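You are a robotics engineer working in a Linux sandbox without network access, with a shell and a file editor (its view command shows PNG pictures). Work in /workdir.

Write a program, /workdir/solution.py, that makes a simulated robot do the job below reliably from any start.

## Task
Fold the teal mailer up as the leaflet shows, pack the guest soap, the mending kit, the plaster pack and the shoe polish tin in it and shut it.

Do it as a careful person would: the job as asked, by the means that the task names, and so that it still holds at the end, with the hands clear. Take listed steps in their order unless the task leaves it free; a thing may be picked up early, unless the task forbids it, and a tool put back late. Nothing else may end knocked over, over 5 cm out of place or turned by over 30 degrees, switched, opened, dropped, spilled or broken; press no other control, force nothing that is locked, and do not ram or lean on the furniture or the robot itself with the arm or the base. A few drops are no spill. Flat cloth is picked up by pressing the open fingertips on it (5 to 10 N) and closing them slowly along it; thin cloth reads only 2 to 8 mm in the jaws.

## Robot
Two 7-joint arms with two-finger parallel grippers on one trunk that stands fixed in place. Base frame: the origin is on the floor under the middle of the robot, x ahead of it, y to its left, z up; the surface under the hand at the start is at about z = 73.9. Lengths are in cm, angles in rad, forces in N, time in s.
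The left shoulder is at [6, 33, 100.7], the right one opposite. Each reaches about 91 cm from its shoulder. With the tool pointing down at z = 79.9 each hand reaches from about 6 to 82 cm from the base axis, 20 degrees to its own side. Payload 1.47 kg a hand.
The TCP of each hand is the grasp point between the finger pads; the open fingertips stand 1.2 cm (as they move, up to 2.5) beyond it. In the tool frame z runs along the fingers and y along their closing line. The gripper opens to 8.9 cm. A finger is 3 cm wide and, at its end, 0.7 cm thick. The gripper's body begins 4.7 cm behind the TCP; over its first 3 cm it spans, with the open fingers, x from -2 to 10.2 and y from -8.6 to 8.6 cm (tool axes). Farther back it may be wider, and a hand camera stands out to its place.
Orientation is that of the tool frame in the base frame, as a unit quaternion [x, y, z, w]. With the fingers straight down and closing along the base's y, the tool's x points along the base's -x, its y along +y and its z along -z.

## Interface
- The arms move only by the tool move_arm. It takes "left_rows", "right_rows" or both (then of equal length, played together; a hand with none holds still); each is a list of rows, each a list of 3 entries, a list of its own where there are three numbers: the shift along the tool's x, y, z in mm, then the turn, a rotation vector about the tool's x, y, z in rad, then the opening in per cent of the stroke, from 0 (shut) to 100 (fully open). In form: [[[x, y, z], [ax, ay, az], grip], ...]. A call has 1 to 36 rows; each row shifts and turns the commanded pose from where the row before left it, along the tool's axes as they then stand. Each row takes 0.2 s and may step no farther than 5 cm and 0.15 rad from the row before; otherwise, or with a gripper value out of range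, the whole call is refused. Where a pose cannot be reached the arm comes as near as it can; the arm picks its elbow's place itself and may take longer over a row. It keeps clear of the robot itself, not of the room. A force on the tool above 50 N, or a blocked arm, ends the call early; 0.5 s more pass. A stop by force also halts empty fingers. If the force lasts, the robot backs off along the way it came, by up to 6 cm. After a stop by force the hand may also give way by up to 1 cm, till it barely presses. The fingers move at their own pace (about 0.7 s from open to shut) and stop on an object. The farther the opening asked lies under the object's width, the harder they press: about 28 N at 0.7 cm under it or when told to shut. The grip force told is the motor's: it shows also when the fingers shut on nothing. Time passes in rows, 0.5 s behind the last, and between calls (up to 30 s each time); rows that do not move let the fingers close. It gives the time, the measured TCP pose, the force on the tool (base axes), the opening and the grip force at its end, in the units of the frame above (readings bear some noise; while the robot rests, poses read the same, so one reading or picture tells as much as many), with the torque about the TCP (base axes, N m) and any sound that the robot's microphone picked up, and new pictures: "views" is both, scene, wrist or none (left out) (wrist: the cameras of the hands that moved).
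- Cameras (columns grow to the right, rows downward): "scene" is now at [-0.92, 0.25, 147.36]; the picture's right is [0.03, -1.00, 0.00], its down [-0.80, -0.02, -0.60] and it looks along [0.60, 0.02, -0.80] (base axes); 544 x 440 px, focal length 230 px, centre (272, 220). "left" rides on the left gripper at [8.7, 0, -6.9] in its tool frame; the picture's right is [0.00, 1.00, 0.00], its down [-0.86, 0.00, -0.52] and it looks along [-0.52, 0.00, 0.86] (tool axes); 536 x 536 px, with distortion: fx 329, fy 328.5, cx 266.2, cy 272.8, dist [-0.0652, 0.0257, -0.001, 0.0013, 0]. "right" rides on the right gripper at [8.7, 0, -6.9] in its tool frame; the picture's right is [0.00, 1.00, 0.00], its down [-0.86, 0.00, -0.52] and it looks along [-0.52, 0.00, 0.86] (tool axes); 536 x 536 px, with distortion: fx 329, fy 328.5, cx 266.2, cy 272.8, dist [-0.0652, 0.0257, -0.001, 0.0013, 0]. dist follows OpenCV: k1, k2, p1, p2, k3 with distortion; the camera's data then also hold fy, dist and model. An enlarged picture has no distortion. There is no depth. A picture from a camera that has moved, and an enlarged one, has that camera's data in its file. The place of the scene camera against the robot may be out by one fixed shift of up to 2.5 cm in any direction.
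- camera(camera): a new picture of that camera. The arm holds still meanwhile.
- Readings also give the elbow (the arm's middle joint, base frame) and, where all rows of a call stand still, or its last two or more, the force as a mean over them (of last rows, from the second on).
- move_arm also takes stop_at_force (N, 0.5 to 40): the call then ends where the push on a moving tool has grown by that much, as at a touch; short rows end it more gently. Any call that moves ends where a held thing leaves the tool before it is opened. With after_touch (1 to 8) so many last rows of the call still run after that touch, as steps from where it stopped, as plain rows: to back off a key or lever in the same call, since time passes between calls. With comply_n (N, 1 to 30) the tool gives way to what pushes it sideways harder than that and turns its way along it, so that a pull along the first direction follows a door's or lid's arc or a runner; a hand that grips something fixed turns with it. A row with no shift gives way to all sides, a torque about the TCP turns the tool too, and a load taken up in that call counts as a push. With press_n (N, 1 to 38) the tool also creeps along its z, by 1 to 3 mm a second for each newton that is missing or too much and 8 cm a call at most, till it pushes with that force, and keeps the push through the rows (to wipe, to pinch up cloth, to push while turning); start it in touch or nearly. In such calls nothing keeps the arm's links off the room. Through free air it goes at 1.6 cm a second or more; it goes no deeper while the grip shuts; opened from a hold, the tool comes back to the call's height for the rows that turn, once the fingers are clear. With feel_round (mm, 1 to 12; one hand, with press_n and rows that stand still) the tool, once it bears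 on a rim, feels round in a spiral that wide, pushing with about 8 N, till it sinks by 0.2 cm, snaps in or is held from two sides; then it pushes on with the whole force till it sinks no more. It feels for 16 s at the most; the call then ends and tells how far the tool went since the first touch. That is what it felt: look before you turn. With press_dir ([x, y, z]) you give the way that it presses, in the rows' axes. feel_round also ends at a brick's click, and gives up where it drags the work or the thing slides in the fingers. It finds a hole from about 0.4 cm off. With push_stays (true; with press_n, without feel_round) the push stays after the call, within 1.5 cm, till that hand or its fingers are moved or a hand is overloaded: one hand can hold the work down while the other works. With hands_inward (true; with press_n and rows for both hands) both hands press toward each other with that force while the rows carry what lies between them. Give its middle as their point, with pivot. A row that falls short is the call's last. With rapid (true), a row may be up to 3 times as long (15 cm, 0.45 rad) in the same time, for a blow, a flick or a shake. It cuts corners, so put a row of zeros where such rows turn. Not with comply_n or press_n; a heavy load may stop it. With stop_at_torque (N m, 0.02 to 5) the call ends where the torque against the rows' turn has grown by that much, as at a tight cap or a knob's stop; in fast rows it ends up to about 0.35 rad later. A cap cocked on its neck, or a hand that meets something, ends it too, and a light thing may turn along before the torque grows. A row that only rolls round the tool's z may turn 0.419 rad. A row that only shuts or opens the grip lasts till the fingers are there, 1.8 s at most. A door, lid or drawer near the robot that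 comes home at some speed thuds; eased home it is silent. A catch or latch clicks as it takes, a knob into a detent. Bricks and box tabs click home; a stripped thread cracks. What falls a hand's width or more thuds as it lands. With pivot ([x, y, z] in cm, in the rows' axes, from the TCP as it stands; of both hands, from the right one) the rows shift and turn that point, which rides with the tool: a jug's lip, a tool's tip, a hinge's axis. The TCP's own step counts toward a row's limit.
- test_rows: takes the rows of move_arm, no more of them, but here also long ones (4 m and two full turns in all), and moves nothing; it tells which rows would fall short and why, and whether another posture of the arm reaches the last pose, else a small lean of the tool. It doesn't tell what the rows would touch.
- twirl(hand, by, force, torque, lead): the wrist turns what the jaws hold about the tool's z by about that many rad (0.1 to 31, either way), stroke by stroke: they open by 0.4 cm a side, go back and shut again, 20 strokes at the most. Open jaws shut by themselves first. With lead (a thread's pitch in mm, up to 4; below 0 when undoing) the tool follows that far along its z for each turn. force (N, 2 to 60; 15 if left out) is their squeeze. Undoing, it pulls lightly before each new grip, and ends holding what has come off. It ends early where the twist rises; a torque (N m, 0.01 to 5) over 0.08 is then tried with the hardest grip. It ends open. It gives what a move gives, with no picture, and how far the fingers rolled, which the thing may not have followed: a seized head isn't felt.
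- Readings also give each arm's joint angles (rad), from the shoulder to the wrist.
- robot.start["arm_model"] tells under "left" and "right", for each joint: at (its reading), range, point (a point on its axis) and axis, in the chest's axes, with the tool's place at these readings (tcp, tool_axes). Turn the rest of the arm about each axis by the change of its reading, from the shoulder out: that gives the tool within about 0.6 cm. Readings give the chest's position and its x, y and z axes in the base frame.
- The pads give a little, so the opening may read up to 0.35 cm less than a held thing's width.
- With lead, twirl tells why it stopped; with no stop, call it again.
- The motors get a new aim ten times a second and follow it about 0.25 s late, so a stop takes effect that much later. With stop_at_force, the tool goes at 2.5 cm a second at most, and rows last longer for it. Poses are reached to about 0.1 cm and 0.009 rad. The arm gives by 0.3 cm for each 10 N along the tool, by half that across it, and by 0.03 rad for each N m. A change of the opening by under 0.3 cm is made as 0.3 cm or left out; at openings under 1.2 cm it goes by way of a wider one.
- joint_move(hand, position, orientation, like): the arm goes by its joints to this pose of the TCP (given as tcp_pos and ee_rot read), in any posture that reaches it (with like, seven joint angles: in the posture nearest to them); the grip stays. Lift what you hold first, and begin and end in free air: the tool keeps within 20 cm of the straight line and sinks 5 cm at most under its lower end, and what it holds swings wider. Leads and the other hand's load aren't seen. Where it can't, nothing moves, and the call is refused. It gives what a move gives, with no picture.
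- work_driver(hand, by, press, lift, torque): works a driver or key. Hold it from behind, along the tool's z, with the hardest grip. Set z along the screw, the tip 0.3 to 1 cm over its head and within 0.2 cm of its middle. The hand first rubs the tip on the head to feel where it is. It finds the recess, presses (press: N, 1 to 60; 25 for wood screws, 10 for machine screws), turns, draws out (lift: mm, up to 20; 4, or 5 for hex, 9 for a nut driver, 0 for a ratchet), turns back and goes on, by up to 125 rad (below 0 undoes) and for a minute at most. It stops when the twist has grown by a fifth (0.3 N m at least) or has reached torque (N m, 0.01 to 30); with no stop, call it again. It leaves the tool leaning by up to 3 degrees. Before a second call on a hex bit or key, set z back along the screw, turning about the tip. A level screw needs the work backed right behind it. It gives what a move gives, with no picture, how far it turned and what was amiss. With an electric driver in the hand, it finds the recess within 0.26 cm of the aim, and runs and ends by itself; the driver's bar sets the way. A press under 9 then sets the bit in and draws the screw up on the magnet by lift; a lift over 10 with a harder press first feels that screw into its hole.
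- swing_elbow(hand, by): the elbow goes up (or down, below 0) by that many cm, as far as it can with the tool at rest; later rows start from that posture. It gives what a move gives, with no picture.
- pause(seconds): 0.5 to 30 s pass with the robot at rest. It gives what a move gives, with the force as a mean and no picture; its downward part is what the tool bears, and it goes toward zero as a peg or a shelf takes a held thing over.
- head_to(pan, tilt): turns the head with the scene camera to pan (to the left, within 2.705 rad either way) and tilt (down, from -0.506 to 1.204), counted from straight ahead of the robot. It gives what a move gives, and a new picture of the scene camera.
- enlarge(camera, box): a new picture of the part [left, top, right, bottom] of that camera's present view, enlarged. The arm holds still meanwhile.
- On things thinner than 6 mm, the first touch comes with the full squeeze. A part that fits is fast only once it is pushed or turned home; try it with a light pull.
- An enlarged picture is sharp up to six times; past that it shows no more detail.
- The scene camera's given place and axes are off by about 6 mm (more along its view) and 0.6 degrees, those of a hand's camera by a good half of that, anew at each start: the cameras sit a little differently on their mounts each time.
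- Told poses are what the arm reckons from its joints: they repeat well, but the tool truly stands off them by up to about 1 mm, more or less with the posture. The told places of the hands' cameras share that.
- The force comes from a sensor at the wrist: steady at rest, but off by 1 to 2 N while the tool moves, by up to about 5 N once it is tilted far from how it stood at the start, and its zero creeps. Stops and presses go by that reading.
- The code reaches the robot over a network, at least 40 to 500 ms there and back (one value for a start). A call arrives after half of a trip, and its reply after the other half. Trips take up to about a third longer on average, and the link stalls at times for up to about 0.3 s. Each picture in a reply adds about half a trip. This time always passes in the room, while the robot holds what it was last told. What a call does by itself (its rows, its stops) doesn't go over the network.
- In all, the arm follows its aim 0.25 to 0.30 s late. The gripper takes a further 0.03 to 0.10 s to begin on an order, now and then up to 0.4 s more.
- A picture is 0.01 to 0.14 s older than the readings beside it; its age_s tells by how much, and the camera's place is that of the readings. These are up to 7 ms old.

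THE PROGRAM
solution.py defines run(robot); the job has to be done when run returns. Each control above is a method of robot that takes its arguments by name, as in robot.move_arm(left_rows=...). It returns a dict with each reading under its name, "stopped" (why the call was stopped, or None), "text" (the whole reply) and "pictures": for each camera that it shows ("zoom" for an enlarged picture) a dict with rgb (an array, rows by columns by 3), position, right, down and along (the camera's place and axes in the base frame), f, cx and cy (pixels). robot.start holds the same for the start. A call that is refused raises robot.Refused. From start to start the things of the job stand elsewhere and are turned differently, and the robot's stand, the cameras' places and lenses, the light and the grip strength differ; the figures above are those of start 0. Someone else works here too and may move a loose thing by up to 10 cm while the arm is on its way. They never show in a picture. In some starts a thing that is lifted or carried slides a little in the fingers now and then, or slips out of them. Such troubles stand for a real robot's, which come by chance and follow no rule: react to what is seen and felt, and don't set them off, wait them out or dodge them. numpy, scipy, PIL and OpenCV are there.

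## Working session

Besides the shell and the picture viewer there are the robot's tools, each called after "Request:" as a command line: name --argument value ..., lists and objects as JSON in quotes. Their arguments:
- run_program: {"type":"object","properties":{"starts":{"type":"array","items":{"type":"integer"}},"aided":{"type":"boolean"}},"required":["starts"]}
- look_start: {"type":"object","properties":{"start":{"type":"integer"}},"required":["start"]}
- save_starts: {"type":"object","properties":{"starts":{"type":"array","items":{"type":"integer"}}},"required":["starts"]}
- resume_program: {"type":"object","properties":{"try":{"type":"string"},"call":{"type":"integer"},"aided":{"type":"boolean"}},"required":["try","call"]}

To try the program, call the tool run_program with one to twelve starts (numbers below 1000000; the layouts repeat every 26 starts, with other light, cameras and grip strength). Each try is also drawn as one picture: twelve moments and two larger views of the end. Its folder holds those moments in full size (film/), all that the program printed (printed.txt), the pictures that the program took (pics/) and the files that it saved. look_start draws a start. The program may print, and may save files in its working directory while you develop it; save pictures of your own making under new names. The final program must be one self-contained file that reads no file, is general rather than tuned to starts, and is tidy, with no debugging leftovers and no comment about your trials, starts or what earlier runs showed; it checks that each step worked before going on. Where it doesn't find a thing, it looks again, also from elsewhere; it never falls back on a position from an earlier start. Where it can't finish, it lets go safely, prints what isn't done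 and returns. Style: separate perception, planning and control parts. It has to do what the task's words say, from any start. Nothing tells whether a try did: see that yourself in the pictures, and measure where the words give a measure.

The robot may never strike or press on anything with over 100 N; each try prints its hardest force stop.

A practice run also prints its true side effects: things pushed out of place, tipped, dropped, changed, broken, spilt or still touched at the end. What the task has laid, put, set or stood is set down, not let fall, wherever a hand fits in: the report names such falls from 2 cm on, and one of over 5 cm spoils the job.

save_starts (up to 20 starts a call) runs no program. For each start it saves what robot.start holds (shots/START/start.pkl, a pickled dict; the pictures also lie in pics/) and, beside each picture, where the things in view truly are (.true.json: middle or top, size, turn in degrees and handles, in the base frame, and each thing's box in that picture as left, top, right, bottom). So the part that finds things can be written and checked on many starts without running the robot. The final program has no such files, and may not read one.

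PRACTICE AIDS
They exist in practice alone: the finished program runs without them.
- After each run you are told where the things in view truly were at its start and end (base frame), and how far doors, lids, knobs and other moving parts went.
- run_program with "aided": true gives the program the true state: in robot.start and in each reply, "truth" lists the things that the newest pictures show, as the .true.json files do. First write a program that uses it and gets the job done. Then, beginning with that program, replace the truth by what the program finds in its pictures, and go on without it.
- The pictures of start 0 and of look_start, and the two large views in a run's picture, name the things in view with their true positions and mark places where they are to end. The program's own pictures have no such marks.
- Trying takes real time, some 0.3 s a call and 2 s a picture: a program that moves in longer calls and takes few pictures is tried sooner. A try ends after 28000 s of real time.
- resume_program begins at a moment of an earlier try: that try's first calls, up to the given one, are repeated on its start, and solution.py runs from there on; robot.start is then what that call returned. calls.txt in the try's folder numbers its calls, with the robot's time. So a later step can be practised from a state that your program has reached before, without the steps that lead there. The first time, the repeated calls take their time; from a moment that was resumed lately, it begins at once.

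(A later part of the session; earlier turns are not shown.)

```bash
cd /workdir && cat src/10_geometry.py src/20_perception.py
```

```text
"""Folds the teal mailer, packs four small goods in it and shuts it.

Lengths are in cm and angles in degrees unless a name says otherwise. The mailer's own frame has its
origin on the table under the middle of its floor, u toward the lid, v to the left and z up.
"""
import re
from contextlib import suppress
from dataclasses import dataclass, replace
from functools import partial
from itertools import product

import cv2
import numpy as np
from scipy import ndimage
from scipy.optimize import least_squares
from scipy.spatial.transform import Rotation

# ======================================================================================================
# Geometry: the mailer, the hands and frames on the table
# ======================================================================================================

LEFT, RIGHT = 1, -1
HAND = {LEFT: "left", RIGHT: "right"}
UP = np.array([0.0, 0.0, 1.0])
SHOULDER = {hand: np.array([6.0, 33.0 * hand, 100.7]) for hand in HAND}
CARD = 0.3


def vec(*values):
    return np.array(values, float)


def unit(v):
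    return np.asarray(v, float) / np.linalg.norm(v)


def turn(axis, degrees):
    return cv2.Rodrigues(np.asarray(axis, float) * np.radians(degrees))[0]


def bearing_of(v):
    return np.degrees(np.arctan2(v[1], v[0]))


def apart(a, b):
    """Distance on the level, between points or arrays of them."""
    return np.linalg.norm((np.asarray(a) - b)[..., :2], axis=-1)


def wrap(degrees, period=360.0):
    return (degrees + period / 2) % period - period / 2


@dataclass(frozen=True)
class Panel:
    """One stiff piece of the blank, as it lies flat: its crease and its outline in (u, v)."""
    parent: object
    crease: tuple
    axis: tuple
    outline: tuple


def _both_halves(half):
    return tuple(half) + tuple((u, -v) for u, v in reversed(half))


def _cut_pattern():
    panels = {
        "floor": Panel(None, (-5.4, 0), (0, -1), _both_halves([(-5.4, 9.58), (5.4, 9.58)])),
        "front": Panel("floor", (-5.4, 0), (0, 1), _both_halves(
            [(-10.45, 0.3), (-10.8, 0.85), (-11.45, 1.05), (-11.45, 9.24), (-5.4, 9.24)])),
        "back": Panel("floor", (5.4, 0), (0, -1), _both_halves([(5.4, 9.24), (11.52, 9.24)])),
        "lid": Panel("back", (11.52, 0), (0, -1), _both_halves([(11.52, 8.4), (21.96, 8.4)])),
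        "tuck": Panel("lid", (21.96, 0), (0, -1), _both_halves(
            [(21.96, 7.9), (25.2, 7.9), (26.2, 7.6), (27.0, 6.8), (27.35, 5.7)])),
    }
    ear = [(5.7, 9.24), (5.7, 13.6), (6.1, 14.05), (9.8, 14.05), (11.1, 11.65), (11.3, 9.24)]
    wing = [(11.75, 8.4), (11.9, 9.4), (12.5, 10.6), (13.6, 11.8), (16.1, 13.55), (19.5, 13.55), (21.25, 8.4)]
    for side in (LEFT, RIGHT):
        for name, parent, crease, outline in (
                ("front ear", "front", 9.24, [(-u, v) for u, v in reversed(ear)]),
                ("back ear", "back", 9.24, ear),
                ("wing", "lid", 8.4, wing),
                ("outer", "floor", 9.58, [(-5.55, 9.58), (-5.55, 15.68), (5.55, 15.68), (5.55, 9.58)]),
                ("top", ("outer", side), 15.68, [(-5.15, 15.68), (-5.15, 16.35), (5.15, 16.35), (5.15, 15.68)]),
                ("inner", ("top", side), 16.35, [(-5.15, 16.35), (-4.8, 22.05), (4.8, 22.05), (5.15, 16.35)])):
            points = tuple((u, side * v) for u, v in outline[::side])
            panels[name, side] = Panel(parent, (0, side * crease), (side, 0), points)
    return panels


def along(outline, step=0.4):
    """Points that follow a closed outline, and its outward normal at each."""
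    corners = np.array(outline, float)
    sense = np.sign(cv2.contourArea(corners.astype(np.float32), oriented=True))
    points, normals = [], []
    for start, end in zip(corners, np.roll(corners, -1, axis=0)):
        count = int(np.linalg.norm(end - start) / step) + 1
        points += [start + (end - start) * (index + 0.5) / count for index in range(count)]
        normals += [unit((end - start)[::-1] * (1, -1)) * sense] * count
    return np.array(points), np.array(normals)


PANELS = _cut_pattern()
RIMS = {name: along(panel.outline) for name, panel in PANELS.items()}


def panel_frames(folds):
    """Rotation and shift that take each panel from the flat blank to where these crease angles put it."""
    frames = {None: (np.eye(3), np.zeros(3))}
    for name, panel in PANELS.items():
        rot, shift = frames[panel.parent]
        bend = turn((*panel.axis, 0), folds.get(name, 0.0))
        crease = vec(*panel.crease, CARD / 2)
        frames[name] = rot @ bend, shift + rot @ (crease - bend @ crease)
    del frames[None]
    return frames


@dataclass(frozen=True)
class Pose:
    """A hand: the point midway between its fingertips, its tool axes and its opening."""
    tip: np.ndarray
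    rot: np.ndarray
    width: float = 0.0

    @property
    def tcp(self):
        return self.tip - self.rot[:, 2] * finger_reach(self.width)

    @property
    def lowest(self):
        """The height of the lowest corner of the shut fingertips."""
        return self.tip[2] + np.min(SHUT_TIP @ self.rot[2])

    def shifted(self, by):
        return replace(self, tip=self.tip + by)

    def backed(self, by):
        return self.shifted(-self.rot[:, 2] * by)

    def opened(self, width):
        return replace(self, width=width)

    def turned(self, about, axis, degrees):
        rot = turn(axis, degrees)
        return replace(self, tip=about + rot @ (self.tip - about), rot=rot @ self.rot)


def finger_reach(width):
    """How far the fingertips stand beyond the TCP; they swing on 5.5 cm links."""
    return np.sqrt(5.5 ** 2 - (width / 2 - 0.89) ** 2) - 3.0


def attitude(lean_x, lean_y, heading):
    """Tool axes with the wrist leaning so far toward x and y, and the camera on the side of the heading."""
    return turn((-lean_y, lean_x, 0), 1.0) @ turn(UP, heading) @ np.diag([1.0, -1.0, -1.0])


def lean_and_heading(pose, hand):
    """The reverse of attitude, with the heading inside the span that this hand's wrist can roll through."""
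    back = -pose.rot[:, 2]
    lean = back[:2] / max(np.hypot(*back[:2]), 1e-9) * np.degrees(np.arccos(np.clip(back[2], -1, 1)))
    camera = turn((-lean[1], lean[0], 0), -1.0) @ pose.rot[:, 0]
    middle = bearing_of(pose.tip - SHOULDER[hand]) - 15.0 * hand
    return vec(*lean, middle + wrap(bearing_of(camera) - middle))


def wrist_joint(pose, toward):
    """It lies behind the tool and beside its axis, on the side where the arm comes from."""
    axis = pose.rot[:, 2]
    inward = toward - pose.tcp
    return pose.tcp - 24.7 * axis + 7.6 * unit(inward - axis * (inward @ axis))


def stretch(pose, hand):
    return np.linalg.norm(wrist_joint(pose, SHOULDER[hand]) - SHOULDER[hand])


def hand_boxes(width):
    """Boxes in the tool frame that enclose a hand: its camera first, then its body, links and fingers."""
    half, tip = width / 2, finger_reach(width)
    boxes = [((3.7, 10.8), (-1.6, 1.6), (-13.0, -6.2)), ((-3.9, 3.9), (-5.1, 5.1), (-32.0, -4.7)),
             ((-6.2, -3.7), (-1.8, 1.8), (-13.0, -8.3))]
    for side in (1, -1):
        for thick, reach, rise, length in ((1.8, min(half + 5.4, 8.8), 5.4, 3), (1.8, half + 3, 4, 2), (1.6, half + 1.4, 0, 4)):
            boxes.append(((-thick, thick), sorted((side * half * (rise == 0), side * reach)), (tip - rise - length, tip - rise)))
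    return np.array(boxes)


def hand_hulls(pose):
    return [np.array(list(product(*box))) @ pose.rot.T + pose.tcp for box in hand_boxes(pose.width) + (-0.15, 0.15)]


def forearm_hulls(pose, elbow):
    ball = 6.5 * np.array([unit(way) for way in product((-1, 0, 1), repeat=3) if any(way)])
    return [middle + ball for middle in np.linspace(wrist_joint(pose, elbow), elbow, 7)]


def hand_meets(pose, points):
    """Whether any of the points lies in the hand, or in its way as it comes along its axis."""
    local, boxes = ((points - pose.tcp) @ pose.rot)[:, None], hand_boxes(pose.width)
    return bool(np.any(np.all((local < boxes[..., 1]) & (local > boxes[..., 0] - (0, 0, 8)), axis=-1)))


SHUT_TIP = np.array([(a * x, b * y, z) for x, y, z in ((1.5, 0.65, 0.0), (0.6, 1.3, -0.85))
                     for a in (1, -1) for b in (1, -1)])


@dataclass(frozen=True)
class Site:
    """A frame on the table. With side = RIGHT it is mirrored, so that v counts outward on that side."""
    origin: np.ndarray
    yaw: float
    side: int = LEFT

    def on(self, side):
        return replace(self, side=side)

    def direction(self, u, v, z):
        return turn(UP, self.yaw) @ vec(u, self.side * v, z)

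    def point(self, u, v, z):
        return self.origin + self.direction(u, v, z)

    def local(self, point):
        return (np.asarray(point) - self.origin) @ turn(UP, self.yaw) * (1, self.side, 1)

    def rot(self, aim):
        lean_u, lean_v, heading = aim
        return turn(UP, self.yaw) @ attitude(lean_u, self.side * lean_v, self.side * heading)

    def pose(self, at, aim, width=0.0):
        return Pose(self.point(*at), self.rot(aim), width)

    def against(self, panel, spot, folds, aim, gap=0.0, inside=False):
        """Shut fingertips that touch a panel's outside (or inside) at a spot of the flat blank."""
        rot, shift = panel_frames(folds)[panel]
        yaw = turn(UP, self.yaw)
        point = self.origin + yaw @ (rot @ vec(spot[0], self.side * spot[1], CARD * inside) + shift)
        normal = yaw @ rot[:, 2] * (1 if inside else -1)
        tool = self.rot(aim)
        return Pose(point + normal * (gap - np.min(SHUT_TIP @ tool.T @ normal)), tool)

    def pinching(self, panel, spot, folds, bearing, camera):
        """Jaws shut on a panel, with their tips at a spot of the flat blank.

        The wrist lies in the panel's plane, at a bearing from u toward v as the blank lies flat; the camera is
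        a quarter turn further on (1) or back (-1).
        """
        rot, shift = panel_frames(folds)[panel]
        yaw = turn(UP, self.yaw)
        point = self.origin + yaw @ (rot @ vec(spot[0], self.side * spot[1], CARD / 2) + shift)
        wrist, lens = (yaw @ rot @ turn(UP, self.side * angle)[:, 0] for angle in (bearing, bearing + 90 * camera))
        return Pose(point, np.column_stack([lens, np.cross(lens, wrist), -wrist]))


@dataclass(frozen=True)
class Mailer:
    """Where the mailer lies and how far each crease is folded."""
    site: Site
    folds: dict

    @property
    def walled(self):
        return all(self.folds.get(("outer", side), 0) > 80 for side in HAND)

    def moved(self, x, y, yaw):
        return replace(self, site=Site(self.site.origin + vec(x, y, 0), self.site.yaw + yaw))

    def refolded(self, changes):
        return replace(self, folds={**self.folds, **changes})

    def frames(self):
        yaw = turn(UP, self.site.yaw)
        return {name: (yaw @ rot, self.site.origin + yaw @ shift)
                for name, (rot, shift) in panel_frames(self.folds).items()}

    def faces(self, eye=UP * 1000):
        """The outline of each panel on the side that is turned to the eye."""
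        return [np.insert(PANELS[name].outline, 2, CARD * ((eye - shift) @ rot[:, 2] > 0), axis=1) @ rot.T + shift
                for name, (rot, shift) in self.frames().items()]

    def cloud(self):
        """Points all over the card."""
        rings = [(np.insert(RIMS[name][0] * part + RIMS[name][0].mean(axis=0) * (1 - part), 2, CARD / 2, axis=1), frame)
                 for name, frame in self.frames().items() for part in (1.0, 0.65, 0.3)]
        return np.vstack([ring @ rot.T + shift for ring, (rot, shift) in rings])


@dataclass(frozen=True)
class Place(Site):
    """The frame under a good, with u along it. After a fall the good may stand on its narrow side."""
    standing: bool = False


@dataclass(frozen=True)
class Good:
    """A thing to pack: its size, its colours with the least share of each, and the least sharpness of its edges."""
    name: str
    length: float
    breadth: float
    height: float
    colours: tuple
    sharpness: float = 0.3

    @property
    def round(self):
        return self.length == self.breadth

    def rims(self, place):
        """Points round the good's two broad faces, and the outward normal of its side at each."""
        u, v = self.length / 2, self.breadth / 2
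        corners = [(u * np.cos(angle), v * np.sin(angle)) for angle in np.radians(range(0, 360, 15))]
        rim, outward = (np.insert(part, 2, 0, axis=1)
                        for part in along(corners if self.round else [(u, v), (-u, v), (-u, -v), (u, -v)], 0.3))
        rot = turn(UP, place.yaw) @ turn((1, 0, 0), 90 * place.standing)
        middle = place.origin + UP * (v if place.standing else self.height / 2)
        return middle + np.array([rim + UP * self.height * half for half in (-0.5, 0.5)]) @ rot.T, outward @ rot.T

    def cloud(self, place):
        rims = self.rims(place)[0]
        return np.vstack([np.vstack(rims * part + rims.mean(axis=1, keepdims=True) * (1 - part)) for part in (1.1, 0.7, 0.3)])


# Colours are ranges of how much pinker, yellower and lighter than the table's wood something is.
WOOD = (-0.16, 0.12), (-0.1, 0.22), (-0.8, 0.45)
PINK = (0.23, 0.9), (-0.6, -0.1), (-1.0, 0.6)
YELLOW = (-2.0, -0.25), (0.25, 2.0), (-1.0, 0.6)
WHITE = (0.0, 0.23), (-0.6, -0.1), (-0.6, 0.9)
RED = (0.23, 2.0), (-0.6, 0.2), (-1.5, 0.6)
BLACK = (-0.4, 0.4), (-0.6, 0.3), (-4.0, -0.65)
GLARE = (0.0, 0.4), (-0.7, -0.1), (-1.0, 0.9)
SOAP = Good("guest soap", 5.6, 3.8, 1.8, ((PINK, 0.4),))
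KIT = Good("mending kit", 6.2, 4.0, 1.7, ((YELLOW, 0.4),))
PLASTERS = Good("plaster pack", 6.4, 3.6, 1.7, ((WHITE, 0.3), (RED, 0.012)))
TIN = Good("shoe polish tin", 4.8, 4.8, 1.7, ((BLACK, 0.17), (GLARE, 0.0)), 0.48)
GOODS = SOAP, KIT, PLASTERS, TIN


# ======================================================================================================
# Perception: what the pictures show
# ======================================================================================================


@dataclass(frozen=True)
class View:
    """A picture without distortion, its camera (axes: right, down, along) and where the hands and elbows stood."""
    camera: str
    rgb: np.ndarray
    position: np.ndarray
    axes: np.ndarray
    focal: np.ndarray
    centre: np.ndarray
    hands: dict
    elbows: dict

    @staticmethod
    def of(camera, picture, hands, elbows):
        focal, centre = vec(picture["f"], picture.get("fy", picture["f"])), vec(picture["cx"], picture["cy"]) - 0.5
        rgb = np.ascontiguousarray(picture["rgb"], np.uint8)
        if picture.get("dist") is not None:
            matrix = np.array([[focal[0], 0, centre[0]], [0, focal[1], centre[1]], [0, 0, 1]])
            rgb = cv2.undistort(rgb, matrix, vec(*picture["dist"]))
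        axes = np.array([picture[name] for name in ("right", "down", "along")], float)
        return View(camera, rgb, vec(*picture["position"]), axes, focal, centre, hands, elbows)

    def corrected(self, error):
        """With the camera shifted and turned (cm and degrees, in its own axes) to where it truly sits."""
        return replace(self, position=self.position + error[:3] @ self.axes, axes=turn(error[3:], -1.0) @ self.axes)

    def project(self, points):
        seen = (np.asarray(points) - self.position) @ self.axes.T
        return seen[..., :2] / np.maximum(seen[..., 2:], 0.5) * self.focal + self.centre

    def scale(self, point):
        """Pixels to the cm at this point."""
        return self.focal[0] / max((point - self.position) @ self.axes[2], 5.0)

    def hidden(self):
        """The pixels that the hands and forearms cover."""
        hulls = []
        for hand, pose in self.hands.items():
            parts = hand_hulls(pose) + forearm_hulls(pose, self.elbows[hand])
            in_front = [hull for hull in parts if np.mean((hull - self.position) @ self.axes[2]) > 3]
            hulls += hand_hulls(pose)[1:] if HAND[hand] == self.camera else in_front
        return fill(self.rgb.shape, [cv2.convexHull(self.project(hull).astype(np.float32)) for hull in hulls])

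    def sample(self, image, points):
        pixels = self.project(points)
        return ndimage.map_coordinates(image, [pixels[..., 1], pixels[..., 0]], order=1, mode="nearest")


@dataclass(frozen=True)
class Plan:
    """A square grid on a level plane; rows run along x and columns along y."""
    middle: np.ndarray
    half: float
    cell: float

    def points(self):
        ticks = np.arange(-self.half, self.half + 1e-6, self.cell)
        return self.middle + np.stack(np.broadcast_arrays(ticks[:, None], ticks[None, :], 0.0), axis=-1)

    def picture(self, view):
        pixels = view.project(self.points()).astype(np.float32)
        smooth = cv2.GaussianBlur(view.rgb, (0, 0), max(0.5, 0.4 * self.cell * view.scale(self.middle)))
        return cv2.remap(smooth, pixels, None, cv2.INTER_LINEAR)

    def share(self, view, mask):
        return cv2.remap(mask.astype(np.float32), view.project(self.points()).astype(np.float32), None, cv2.INTER_LINEAR)

    def cover(self, polygons):
        size = int(round(2 * self.half / self.cell)) + 1
        return fill((size, size), [(np.asarray(p) - self.middle + self.half)[:, 1::-1] / self.cell for p in polygons])


def fill(shape, polygons):
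    mask = np.zeros(shape[:2], np.uint8)
    for polygon in polygons:
        cv2.fillPoly(mask, [np.round(polygon * 16).astype(np.int32)], 1, shift=4)
    return mask > 0


def depth_in(mask):
    return cv2.distanceTransform(mask.astype(np.uint8), cv2.DIST_L2, cv2.DIST_MASK_PRECISE)


def rim_distance(mask):
    """Pixels from the mask's rim, below zero inside it."""
    return cv2.GaussianBlur(np.where(mask, 0.5 - depth_in(mask), np.minimum(depth_in(~mask), 999) - 0.5), (0, 0), 0.8)


def without_gaps(mask, radius):
    return depth_in(depth_in(~mask) <= radius) > radius


def teal_in(rgb):
    red, green, blue = np.moveaxis(cv2.GaussianBlur(rgb.astype(np.float32), (0, 0), 0.7), -1, 0)
    return (np.minimum(green, blue) - red) / (np.minimum(green, blue) + red + 24) > 0.13


def silhouette(view, mailer):
    return fill(view.rgb.shape, [view.project(face) for face in mailer.faces(view.position)])


class Outline:
    """Compares the rim of the teal in one view with that of a supposed mailer."""

    def __init__(self, view, mailer):
        self.scale = view.scale(mailer.site.origin)
        self.teal = without_gaps(teal_in(view.rgb), 0.3 * self.scale)
        self.distance = rim_distance(self.teal) / self.scale
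        self.open = depth_in(np.pad(~view.hidden()[1:-1, 1:-1], 1))
        self.rim = {}

    def trace(self, view, mailer):
        """Picks the points of the panels that lie on the silhouette's rim; card that is seen edge-on shows no teal."""
        around = without_gaps(~without_gaps(silhouette(view, mailer), 0.4 * self.scale), 0.4 * self.scale)
        off_rim = np.abs(rim_distance(around))
        for name, (rot, shift) in mailer.frames().items():
            points = np.insert(RIMS[name][0], 2, CARD * ((view.position - shift) @ rot[:, 2] > 0), axis=1)
            placed = points @ rot.T + shift
            self.rim[name] = points[(view.sample(self.open, placed) > 5) & (view.sample(off_rim, placed) < 1.4)]

    def gaps(self, view, mailer):
        points = [self.rim[name] @ rot.T + shift for name, (rot, shift) in mailer.frames().items()]
        return view.sample(self.distance, np.vstack(points))

    def match(self, view, mailer):
        """The share of the supposed rim that the picture bears out."""
        self.trace(view, mailer)
        gaps = np.abs(self.gaps(view, mailer))
        return np.sum(gaps < 0.15 + 1.5 / self.scale) / max(len(gaps), 80)


def spot_mailer(view, last, radius, swing):
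    """A first idea of where the mailer is, from trying its shape at every place and turn this near to the last."""
    plan = Plan(last.site.origin, 80, 1.0)
    teal, near = teal_in(plan.picture(view)).astype(np.float32), apart(plan.points(), plan.middle) < radius
    best = (-np.inf, None)
    for yaw in last.site.yaw + np.arange(-swing, swing, 6):
        rays = [face - view.position for face in Mailer(Site(plan.middle, yaw), last.folds).faces(view.position)]
        drop = (plan.middle - view.position)[2]
        shadow = replace(plan, half=45).cover([view.position + ray * drop / ray[:, 2:] for ray in rays])
        pattern = (2.0 * shadow - (depth_in(~shadow) < 4)).astype(np.float32)
        score = near * cv2.filter2D(teal, -1, pattern, borderType=cv2.BORDER_CONSTANT) - 0.4 * shadow.sum()
        if score.max() > best[0]:
            best = score.max(), Site(plan.points()[np.unravel_index(score.argmax(), score.shape)], yaw)
    return replace(last, site=best[1])


def tempered(gaps, slack):
    """Gaps for a least-squares fit, in which those well over the slack count for little."""
    return np.sign(gaps) * slack * np.sqrt(np.log1p((gaps / slack) ** 2))


def settle(misfits, start):
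    return start + least_squares(lambda x: misfits(start + x), np.zeros(len(start)), ftol=1e-4, max_nfev=30).x


def fit_mailer(views, guess, creases=()):
    """Fits place, turn and the named creases to the views; also gives how well they then match."""
    outlines = [(Outline(view, guess), view) for view in views]

    def build(values):
        angles = {name: np.clip(guess.folds.get(name, 0) + 8 * change, -25, 110) for name, change in zip(creases, values[3:])}
        return guess.moved(values[0], values[1], values[2] * 4).refolded(angles)

    def misfits(values, slack):
        gaps = [outline.gaps(view, build(values)) - 0.04 * blur for (outline, view), blur in zip(outlines, values[-len(views):])]
        return np.r_[tempered(np.concatenate(gaps), slack), 0.1 * values]

    values = np.zeros(3 + len(creases) + len(views))
    for slack in (1.5, 0.5, 0.2, 0.1):
        for outline, view in outlines:
            outline.trace(view, build(values))
        values = settle(partial(misfits, slack=slack), values)
    if np.hypot(*values[:2]) > 12 or abs(values[2]) > 10:
        return guess, 0.0
    return build(values), np.percentile([outline.match(view, build(values)) for outline, view in outlines], 75)


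CAMERA_PLAY = {"scene": (1.5, 0.6), "left": (0.3, 0.35), "right": (0.3, 0.35)}


def calibrate(views, guess):
    """How each camera sits on its mount, such that all views agree on one flat blank; also that blank."""
    outlines = [Outline(view, guess) for view in views]
    play = np.repeat(list(CAMERA_PLAY.values()), 3, axis=1)

    def build(values):
        errors = dict(zip(CAMERA_PLAY, values[3:21].reshape(3, 6) * play))
        return errors, guess.moved(*values[:3]), [view.corrected(errors[view.camera]) for view in views]

    def misfits(values, slack):
        _, blank, corrected = build(values)
        gaps = [outline.gaps(view, blank) - 0.1 * blur for outline, view, blur in zip(outlines, corrected, values[21:])]
        return np.r_[tempered(np.concatenate(gaps), slack), 0.2 * values[3:]]

    values = np.zeros(21 + len(views))
    for slack in (2.0, 0.6, 0.2, 0.1):
        _, blank, corrected = build(values)
        for outline, view in zip(outlines, corrected):
            outline.trace(view, blank)
        values = settle(partial(misfits, slack=slack), values)
    return build(values)[:2]
```

```bash
cd /workdir && cat src/25_table.py src/30_planning.py
```

```text
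def tones_in(rgb):
    """How pink, yellow and light each pixel is. Red that is burnt out hides some of the pink."""
    red, green, blue = np.moveaxis(np.log(cv2.GaussianBlur(rgb.astype(np.float32), (0, 0), 0.7) + 12), -1, 0)
    burnt = (rgb[..., 0] > 247) * np.clip(2 * (blue - green), 0, 0.1)
    return np.dstack([red + blue - 2 * green + burnt, green - blue, green])


def wood_tone(views, around):
    """The tone that one camera gives to the table round a point."""
    ring = [around + turn(UP, angle)[:, 0] * 30 for angle in range(0, 360, 20)]
    tones = np.vstack([tones_in(view.rgb)[fill(view.rgb.shape, [view.project(ring)]) & ~teal_in(view.rgb)
                                          & ~view.hidden()] for view in views])
    return np.median(tones[tones[:, 1] >= np.percentile(tones[:, 1], 35)], axis=0)


def coloured(view, wood, colour):
    low, high = np.transpose(colour)
    tones = tones_in(view.rgb) - wood[view.camera]
    return np.all((tones > low) & (tones < high), axis=-1) & ~teal_in(view.rgb) & ~view.hidden()


class Edges:
    """How sharply the colour changes across lines in a view; the border of a given patch counts as such a change."""

    def __init__(self, view, blur, *patch):
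        image = cv2.GaussianBlur(np.dstack([np.log(view.rgb + 25.0), *patch]).astype(np.float32), (0, 0), blur)
        across, down = (cv2.Sobel(image, -1, *way, scale=blur / 3.2) for way in ((1, 0), (0, 1)))
        self.view = view
        self.tensor = [np.sum(part, axis=-1) for part in (across * across, across * down, down * down)]

    def strength(self, points, tangents):
        line = self.view.project(points + 0.1 * tangents) - self.view.project(points)
        x, y = np.moveaxis(line / (np.linalg.norm(line, axis=-1, keepdims=True) + 1e-9), -1, 0)
        xx, xy, yy = (self.view.sample(part, points) for part in self.tensor)
        return np.sqrt(np.maximum(xx * y * y - 2 * xy * x * y + yy * x * x, 0))


def flap_angle(view, mailer, flap):
    """How far a flap is folded, from the cut edges that it turns to the camera."""
    edges = Edges(view, max(0.8, 0.15 * view.scale(mailer.site.origin)))
    panel, (rim, outward) = PANELS[flap], RIMS[flap]
    free = np.abs((rim - panel.crease) @ panel.axis[::-1]) > 1.0
    sharpness = {}
    for angle in range(-30, 136, 3):
        rot, shift = mailer.refolded({flap: angle}).frames()[flap]
        points, normals = np.insert(rim, 2, CARD / 2, axis=1) @ rot.T + shift, outward @ rot[:, :2].T
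        weights = free * np.maximum(normals @ unit(view.position - points[0]), 0)
        sharpness[angle] = np.sqrt(edges.strength(points, np.cross(rot[:, 2], normals))) @ weights / (weights.sum() + 1)
    return max(sharpness, key=sharpness.get)


def wing_sticks_out(view, mailer):
    """Whether teal shows beside the lid, where a wing would be that is not folded in."""
    flat, askew, square = (silhouette(view, mailer.refolded({("wing", side): angle for side in HAND}))
                           for angle in (0, 50, 90))
    scale = view.scale(mailer.site.origin)
    outside = (flat | askew) & (depth_in(~square) > 0.6 * scale) & ~view.hidden()
    return np.sum(outside & teal_in(view.rgb)) > 4 * scale ** 2


def patches(view, own, ground, around, radius):
    """The middles of the best few patches of a good's size that are ringed by ground, best first."""
    plan = Plan(around, radius + 6, 0.4)
    reach = np.linalg.norm(Plan(np.zeros(3), 6, plan.cell).points(), axis=-1)
    core, ring = ((part / part.sum()).astype(np.float32) for part in (reach < 2.3, (reach > 4.2) & (reach < 6)))
    points = plan.points()
    score = (cv2.filter2D(plan.share(view, own), -1, core - 2 * ring) * (apart(points, around) < radius)
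             * cv2.filter2D(plan.share(view, ground), -1, ring) ** 2)
    while score.max() > 0.25:
        best = points[np.unravel_index(score.argmax(), score.shape)]
        score[apart(points, best) < 4] = 0
        yield best


def past_edge(view, edge):
    """The pixels that look past the table's front edge."""
    normal = view.axes @ np.cross(edge.direction(0, 1, 0), edge.origin - view.position)
    pixels = np.dstack(np.indices(view.rgb.shape[:2])[::-1])
    return (pixels - view.centre) / view.focal @ normal[:2] + normal[2] > 0


def find_good(view, wood, edge, good, around, radius, alone=True):
    """The places within the radius of a point at which the view shows this good, on open ground if alone."""
    floor = past_edge(view, edge)
    ground = coloured(view, wood, WOOD) | teal_in(view.rgb) | floor | (not alone)
    masks = [coloured(view, wood, colour) & ~floor for colour, _ in good.colours]
    for own in np.logical_or.accumulate(masks):
        for middle in patches(view, own, ground, around + UP * 1.4, radius):
            rated = []
            for standing, credit in ((False, 1.0), (True, 0.6 if view.camera == "scene" else 0.9)):
                place, sharpness = fit_good(view, masks, good, Place(vec(*middle[:2], around[2]), 0.0, standing=standing))
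                overlap = likeness(view, masks, good, place)
                if overlap > 0.45 and sharpness > good.sharpness:
                    rated.append((credit * overlap * sharpness, place))
            if rated:
                yield max(rated, key=lambda entry: entry[0])[1]


def likeness(view, masks, good, place):
    """How well the good's supposed silhouette and the pixels of its colours round there agree, from 0 to 1."""
    corners = view.project(np.vstack(good.rims(place)[0])).astype(np.float32)
    supposed, own = fill(view.rgb.shape, [cv2.convexHull(corners)]), np.any(masks, axis=0)
    nearby = (depth_in(~supposed) < 2.0 * view.scale(place.origin)) & ~view.hidden()
    if any(np.sum(mask & supposed) < share * np.sum(supposed & nearby) for mask, (_, share) in zip(masks, good.colours)):
        return 0.0
    return np.sum(supposed & own) / max(np.sum((supposed | own) & nearby), 1)


def fit_good(view, masks, good, place):
    """The place near this one at which the good's edges lie best on edges in the picture, and how sharp those are."""
    to_eye, scale = unit(view.position - place.origin), view.scale(place.origin)
    own = without_gaps(np.any(masks, axis=0), max(1, round(0.2 * scale)))
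    for step, turns, *patch in ((0.2, np.arange(-90, 90, 6.0), own), (0.05, np.arange(-6, 6.1, 1.0))):
        edges = Edges(view, max(0.8, 0.7 * step * scale), *patch)
        shifts = Plan(np.zeros(3), 6 * step, step).points().reshape(-1, 1, 3)
        tried = []
        for yaw in place.yaw + (turns[:1] if good.round and not place.standing else turns):
            rims, outward = good.rims(replace(place, yaw=yaw))
            far, near = sorted(rims, key=lambda rim: rim[0] @ to_eye)
            side_seen = 0.5 * np.clip(4 * outward @ to_eye, 0, 1)
            score = sum(np.sqrt(edges.strength(rim + shifts, np.cross(near - far, outward))) @ weights
                        for rim, weights in ((near, 1 - side_seen), (far, side_seen))) / len(near)
            tried.append((score.max(), replace(place, origin=place.origin + shifts[score.argmax(), 0], yaw=yaw)))
        sharpness, place = max(tried, key=lambda entry: entry[0])
    return place, sharpness


def bare_table(views, wood, plan):
    return np.any([plan.share(view, coloured(view, wood, WOOD)) > 0.5 for view in views], axis=0)


def front_edge(views, wood, around):
    """A frame on the table's front edge with u across the table: the line along which the wood's yellow sets in."""
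    plan, rise = Plan(around, 60, 0.25), 0
    for view in views:
        yellow = plan.share(view, tones_in(view.rgb)[..., 1])
        slope = np.array([ndimage.gaussian_filter(yellow, 2, order=order) for order in ((1, 0), (0, 1))])
        in_sight = depth_in(plan.share(view, ~view.hidden() & ~teal_in(view.rgb)) > 0.99) > 5
        by_wood = depth_in(~bare_table([view], wood, plan)) < 3
        rise = rise + slope / np.maximum(np.hypot(*slope), 0.03) * (in_sight & by_wood)
    grid = np.array(np.meshgrid(np.arange(-48, 4, plan.cell), np.arange(-40, 41, 1.0), indexing="ij"))
    best = (12.0, None)
    for yaw in range(-70, 71):
        rot = turn(UP, yaw)[:2, :2]
        cells = (np.tensordot(rot, grid, 1) + plan.half) / plan.cell
        score = ndimage.map_coordinates(np.tensordot(rot[:, 0], rise, 1), cells, order=1).sum(axis=1)
        if score.max() > best[0]:
            best = score.max(), Site(Site(around, yaw).point(grid[0, score.argmax(), 0], 0, 0), yaw)
    return best[1]


@dataclass(frozen=True)
class Room:
    """For each cell of a plan, how far it is from the table's rim and from what stands on the table."""
    plan: Plan
    clearance: np.ndarray


def map_room(views, wood, blank, places):
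    """The room on the table where the blank lies; the blank and the goods at these places count as room."""
    plan = Plan(blank.site.point(4, 0, 0), 80, 0.5)
    movable = [apart(plan.points(), place.origin) < 6 for place in places] + [plan.cover(blank.faces())]
    top = without_gaps(bare_table(views, wood, plan) | np.any(movable, axis=0), 2)
    pieces = ndimage.label(depth_in(top) > 8)[0]
    return Room(plan, depth_in(top) * plan.cell * (pieces == pieces[len(top) // 2, len(top) // 2]))


# ======================================================================================================
# Planning: where the mailer, the goods and the hands are to go
# ======================================================================================================

FULL_STRETCH = 62.5


def rest_pose(hand, bench=None):
    """Out of the way and out of the scene camera's sight of the work."""
    bearing = 14 * hand + (0.8 * bearing_of(bench.origin) if bench else 0)
    return Pose(SHOULDER[hand] + turn(UP, bearing) @ vec(46, 0, -5), attitude(0, 0, bearing - 50 * hand))


def easy_posture(hand, pose):
    """Rough joint angles (rad) for an upright tool, with the elbow up and no joint near its stop."""
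    bearing = bearing_of(pose.tip - SHOULDER[hand])
    roll = lean_and_heading(pose, hand)[2] - bearing
    return [np.radians(-hand * bearing) - 0.85, -0.05, 0.9, 2.0, 0.0, 1.1, np.radians(hand * roll)]


# With the wrist close before the chest, only this posture keeps the elbow away from the head.
ELBOW_FORWARD = [0.2, 0.45, 0.75, 2.5, -1.8, 0.9, 2.5]


def overlook(point, hand, roll):
    """The hand high over a point, or as near as it gets, and rolled so far from the line of its arm."""
    out = (point - SHOULDER[hand]) * (1, 1, 0)
    rot = attitude(0, 0, bearing_of(out) + roll)
    short = np.linalg.norm(out) - np.clip(np.linalg.norm(out), 32, 60)
    return Pose(point - unit(out) * short + rot[:, 0] * 4 + UP * 27, rot)


def work_bench(edge):
    """Where the mailer is folded: square in front of the robot if the table allows it, else as near as both arms reach."""
    wished = vec(np.clip(14 - edge.local(np.zeros(3))[0] / np.cos(np.radians(edge.yaw)), 49, 52), 0, 0)
    sites = (Site(vec(x, y, edge.origin[2]), 0.25 * y) for x in range(49, 55) for y in range(-18, 19))
    return min(sites, key=lambda site: apart(site.origin, wished) + 0.5 * abs(site.origin[0] - wished[0])
               + 5 * max(0, 7 - edge.local(site.origin)[0]))


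def brink(edge, bench):
    """Where the flat blank lies with its front wall over the table's edge, so that a finger gets under it."""
    return Site(edge.point(7.0, edge.local(bench.origin)[1], 0), edge.yaw)


# ---- Sliding the flat blank: a shut fingertip stands in each of two opposite notches of its outline ----

def _notch_pairs():
    for side in (LEFT, RIGHT):
        by_front_ear = (-5.55, -14.05 * side), (-1, 0), (0, -side)
        for opposite in (((5.55, 14.05 * side), (1, 0), (0, side)), ((21.25, 8.4 * side), (0.95, 0.32 * side), (0, side))):
            yield {LEFT: by_front_ear, RIGHT: opposite}
            yield {LEFT: opposite, RIGHT: by_front_ear}


def in_notch(site, notch, hand, play=0.15):
    corner, normals = site.point(*notch[0], 0), np.array([site.direction(*normal, 0) for normal in notch[1:]])
    out = (corner - SHOULDER[hand])[:2]
    rot = attitude(*-unit(out) * np.clip((np.linalg.norm(out) - 61) * 1.6, 0, 11), bearing_of(out) + 90 * hand)
    fingertip = SHUT_TIP[:4] @ rot.T
    off = np.linalg.solve(normals[:, :2], play - np.min(fingertip @ normals.T, axis=0))
    return Pose(corner + vec(*off, -0.08 - fingertip[:, 2].min()), rot)


def _slide(site, goal, edge, notches):
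    """The places through which the fingertips in these notches can take the blank toward the goal."""
    swing, start, end = wrap(goal.yaw - site.yaw), site.point(4, 0, 0), goal.point(4, 0, 0)
    overhang = min(-10, edge.local(np.vstack(Mailer(site, {}).faces()))[:, 0].min())
    course = []
    for part in np.linspace(0, 1, int(max(abs(swing) / 4, apart(start, end) / 1.5)) + 2):
        yaw = site.yaw + swing * part
        place = Site(Site(start + (end - start) * part, yaw).point(-4, 0, 0), yaw)
        tips = [in_notch(place, notches[hand], hand).tip for hand in HAND]
        inward = max(0, -0.8 - edge.local(tips)[:, 0].min(),
                     overhang - edge.local(np.vstack(Mailer(place, {}).faces()))[:, 0].min())
        place = Site(place.origin + edge.direction(inward, 0, 0), yaw)
        in_reach = all(25 < stretch(in_notch(place, notches[hand], hand), hand) < FULL_STRETCH + 1 for hand in HAND)
        if not in_reach or abs(bearing_of(tips[0] - tips[1]) - 90) > 62 or (inward > 0.01 and not course):
            break
        course.append(place)
    return course


def next_slide(site, goal, edge):
    """The pair of notches that takes the blank farthest, with its course."""
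    slides = [(notches, _slide(site, goal, edge, notches)) for notches in _notch_pairs()]
    return max(slides, key=lambda slide: (len(slide[1]), -sum(notch[0][0] for notch in slide[0].values())))


def lies_at(site, goal):
    u, v, _ = goal.local(site.origin)
    return abs(u) < 1.0 and abs(v) < 3.5 and abs(wrap(site.yaw - goal.yaw)) < 5


def stays(site, seen):
    return apart(site.origin, seen.origin) < 1.5 and abs(wrap(site.yaw - seen.yaw)) < 6


def ground_needed(site, edge, bench):
    """Outlines of what the blank and the fingers pass over, from here to the edge and on to the bench."""
    goal, places = brink(edge, bench), [site]
    for _ in range(4):
        if not lies_at(places[-1], goal):
            places += next_slide(places[-1], goal, edge)[1]
    by_notches = _both_halves([(-9, 17.5), (9, 17.5), (9, 12), (25, 12)])
    by_flaps = _both_halves([(-12, 15), (-5, 28), (4, 28), (16, 16)])
    outlines = [face for place in places + [goal] for face in Mailer(place, {}).faces()]
    outlines += [[place.point(u, v, 0) for u, v in by_notches] for place in places[1:]]
    return outlines + [[bench.point(u, v, 0) for u, v in by_flaps]]


# ---- The goods ----

def distances_to(outlines, plan):
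    return depth_in(~plan.cover(outlines)) * plan.cell


def in_the_way(place, outlines):
    distances = distances_to(outlines, Plan(place.origin, 8, 0.5))
    return distances[16, 16] < 6.0


def spare_place(room, edge, outlines, others, hand, near):
    """The nearest roomy spot within easy reach of the hand that is clear of these outlines and other goods."""
    points = room.plan.points()
    reach = apart(points, SHOULDER[hand])
    slack = np.min([room.clearance - 6.5, edge.local(points)[..., 0] - 6, distances_to(outlines, room.plan) - 8,
                    reach - 31, 61 - reach, *(apart(points, other.origin) - 11.5 for other in others)], axis=0)
    cost = apart(points, near) + 30 * np.maximum(-slack, 0)
    best = np.unravel_index(cost.argmin(), cost.shape)
    return points[best] if slack[best] > -2.5 else None


@dataclass(frozen=True)
class Grip:
    """Open jaws astride a good, the hand they belong to and the width that they will close on."""
    hand: int
    pose: Pose
    span: float


def _grip(site, hand, span, lean, play=2.4):
    """The jaws close along the site's v and lean toward its u, where the camera is."""
    rise = max(0.8, 0.35 + 1.5 * abs(np.sin(np.radians(lean))))
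    return Grip(hand, site.pose((-0.015 * lean, 0, rise), (lean, 0, 0), min(span + play, 8.8)), span)


def _fits(grip, obstacles):
    roll = grip.hand * (lean_and_heading(grip.pose, grip.hand)[2] - bearing_of(grip.pose.tip - SHOULDER[grip.hand]))
    return -168 < roll < 150 and 22 < stretch(grip.pose, grip.hand) < FULL_STRETCH and not hand_meets(grip.pose, obstacles)


def _ways_round(good, place, crosswise):
    """Frames under the good along whose v the jaws may close, with the width there."""
    if place.standing:
        return [(Site(place.origin + UP, place.yaw + yaw), good.height) for yaw in (0, 180) if crosswise]
    if good.round:
        return [(Site(place.origin, yaw), good.length) for yaw in range(0, 360, 15)]
    return [(Site(place.origin, place.yaw + yaw), good.length if yaw % 180 else good.breadth)
            for yaw in ((90, 270, 0, 180) if crosswise else (90, 270))]


def nearer_hand(point):
    return min(HAND, key=lambda hand: apart(point, SHOULDER[hand]))


def moving_grip(good, place, obstacles):
    """The most upright grip that reaches the good, or None."""
    hand = nearer_hand(place.origin)
    out = bearing_of(place.origin - SHOULDER[hand])
    ways = sorted(_ways_round(good, place, True), key=lambda way: abs(wrap(way[0].yaw - out)))
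    grips = (_grip(site, hand, span, lean, play)
             for play in (2.4, 1.0) for lean in sorted(range(-55, 31, 5), key=abs) for site, span in ways)
    return next((grip for grip in grips if _fits(grip, obstacles)), None)


def tipped_over(pose, place, away_from):
    """The hand tilts a standing good so far that it lies down when the jaws open."""
    side = np.copysign(1, place.local(away_from)[1])
    return pose.turned(place.point(0, -0.85 * side, 0), place.direction(side, 0, 0), 40)


# For each row of goods in the mailer: its u, and how far the hand leans away from the lid to reach it.
ROWS = {"back": (2.6, 29), "front": (-1.8, 6)}


def packing_grip(good, place, obstacles, slot):
    """A grip on the good's ends from which it can be set down in the slot, or None."""
    hand = nearer_hand(place.origin)
    grips = [_grip(site, hand, span, ROWS[slot[1]][1]) for site, span in _ways_round(good, place, False)]
    return min((grip for grip in grips if _fits(grip, obstacles)), default=None,
               key=lambda grip: hand * lean_and_heading(grip.pose, hand)[2])


def turn_for_packing(good, grip, place, obstacles):
    """The least turn of a held good at this place after which it can be taken for packing, with some to spare."""
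    def handy(swing):
        return (_fits(replace(grip, pose=grip.pose.turned(place.origin, UP, swing)), obstacles)
                and all(packing_grip(good, Place(place.origin, place.yaw + swing + error), obstacles, (LEFT, "back"))
                        for error in (-8, 8)))
    return next(filter(handy, sorted(range(-90, 91, 15), key=abs)), 0)


def free_slot(place, taken):
    """The first side and row that is clear of the spots in the mailer where goods lie, or else the clearest."""
    hand = nearer_hand(place.origin)
    return max(product((hand, -hand), ROWS),
               key=lambda slot: min([3.8] + [apart(spot, vec(ROWS[slot[1]][0], 4 * slot[0], 0)) for spot in taken]))


def slot_spot(good, slot):
    """The goods lie two by two, lengthwise across the mailer, with room for a finger between them."""
    side, row = slot
    return vec(ROWS[row][0] - 0.3 * good.round, side * (7.1 - good.length / 2), CARD)


def slot_pose(site, good, slot, hand):
    """The good stands on its inner bottom edge, tipped a little, so that the hand clears the side wall."""
    side, row = slot
    level = _grip(Site(site.point(*slot_spot(good, slot)), site.yaw + 180), hand, good.length, ROWS[row][1]).pose
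    return level.turned(site.point(0, side * (7.1 - good.length), CARD), site.direction(side, 0, 0), 14)


def yard(site):
    """The ground round the walled mailer that the hands need for packing and shutting it."""
    return [[site.point(u, v, 0) for u, v in _both_halves([(-12, 17), (16, 17)])]]


def beside(pose, site, hand, v=27.0):
    """The pose moved out to the hand's own side, till it is at least so far from the site's middle line."""
    side = site.on(hand)
    return pose.shifted(side.direction(0, max(0, v - side.local(pose.tip)[1]), 0))


def way_in(site, hand, held, down):
    """Low over the table to the mailer's side, then over its wall in front of the lid's wing."""
    over = down.backed(-7.8 / down.rot[2, 2])
    u, v, height = site.on(hand).local(over.tip)
    stops = (-2, 27, 4), (-2.8, 19, height), (-2.8, v, height), (u, v, height)
    lifted = held.shifted(UP * 2.6)
    return [lifted, beside(lifted, site, hand), *(replace(over, tip=site.on(hand).point(*stop)) for stop in stops)]
```

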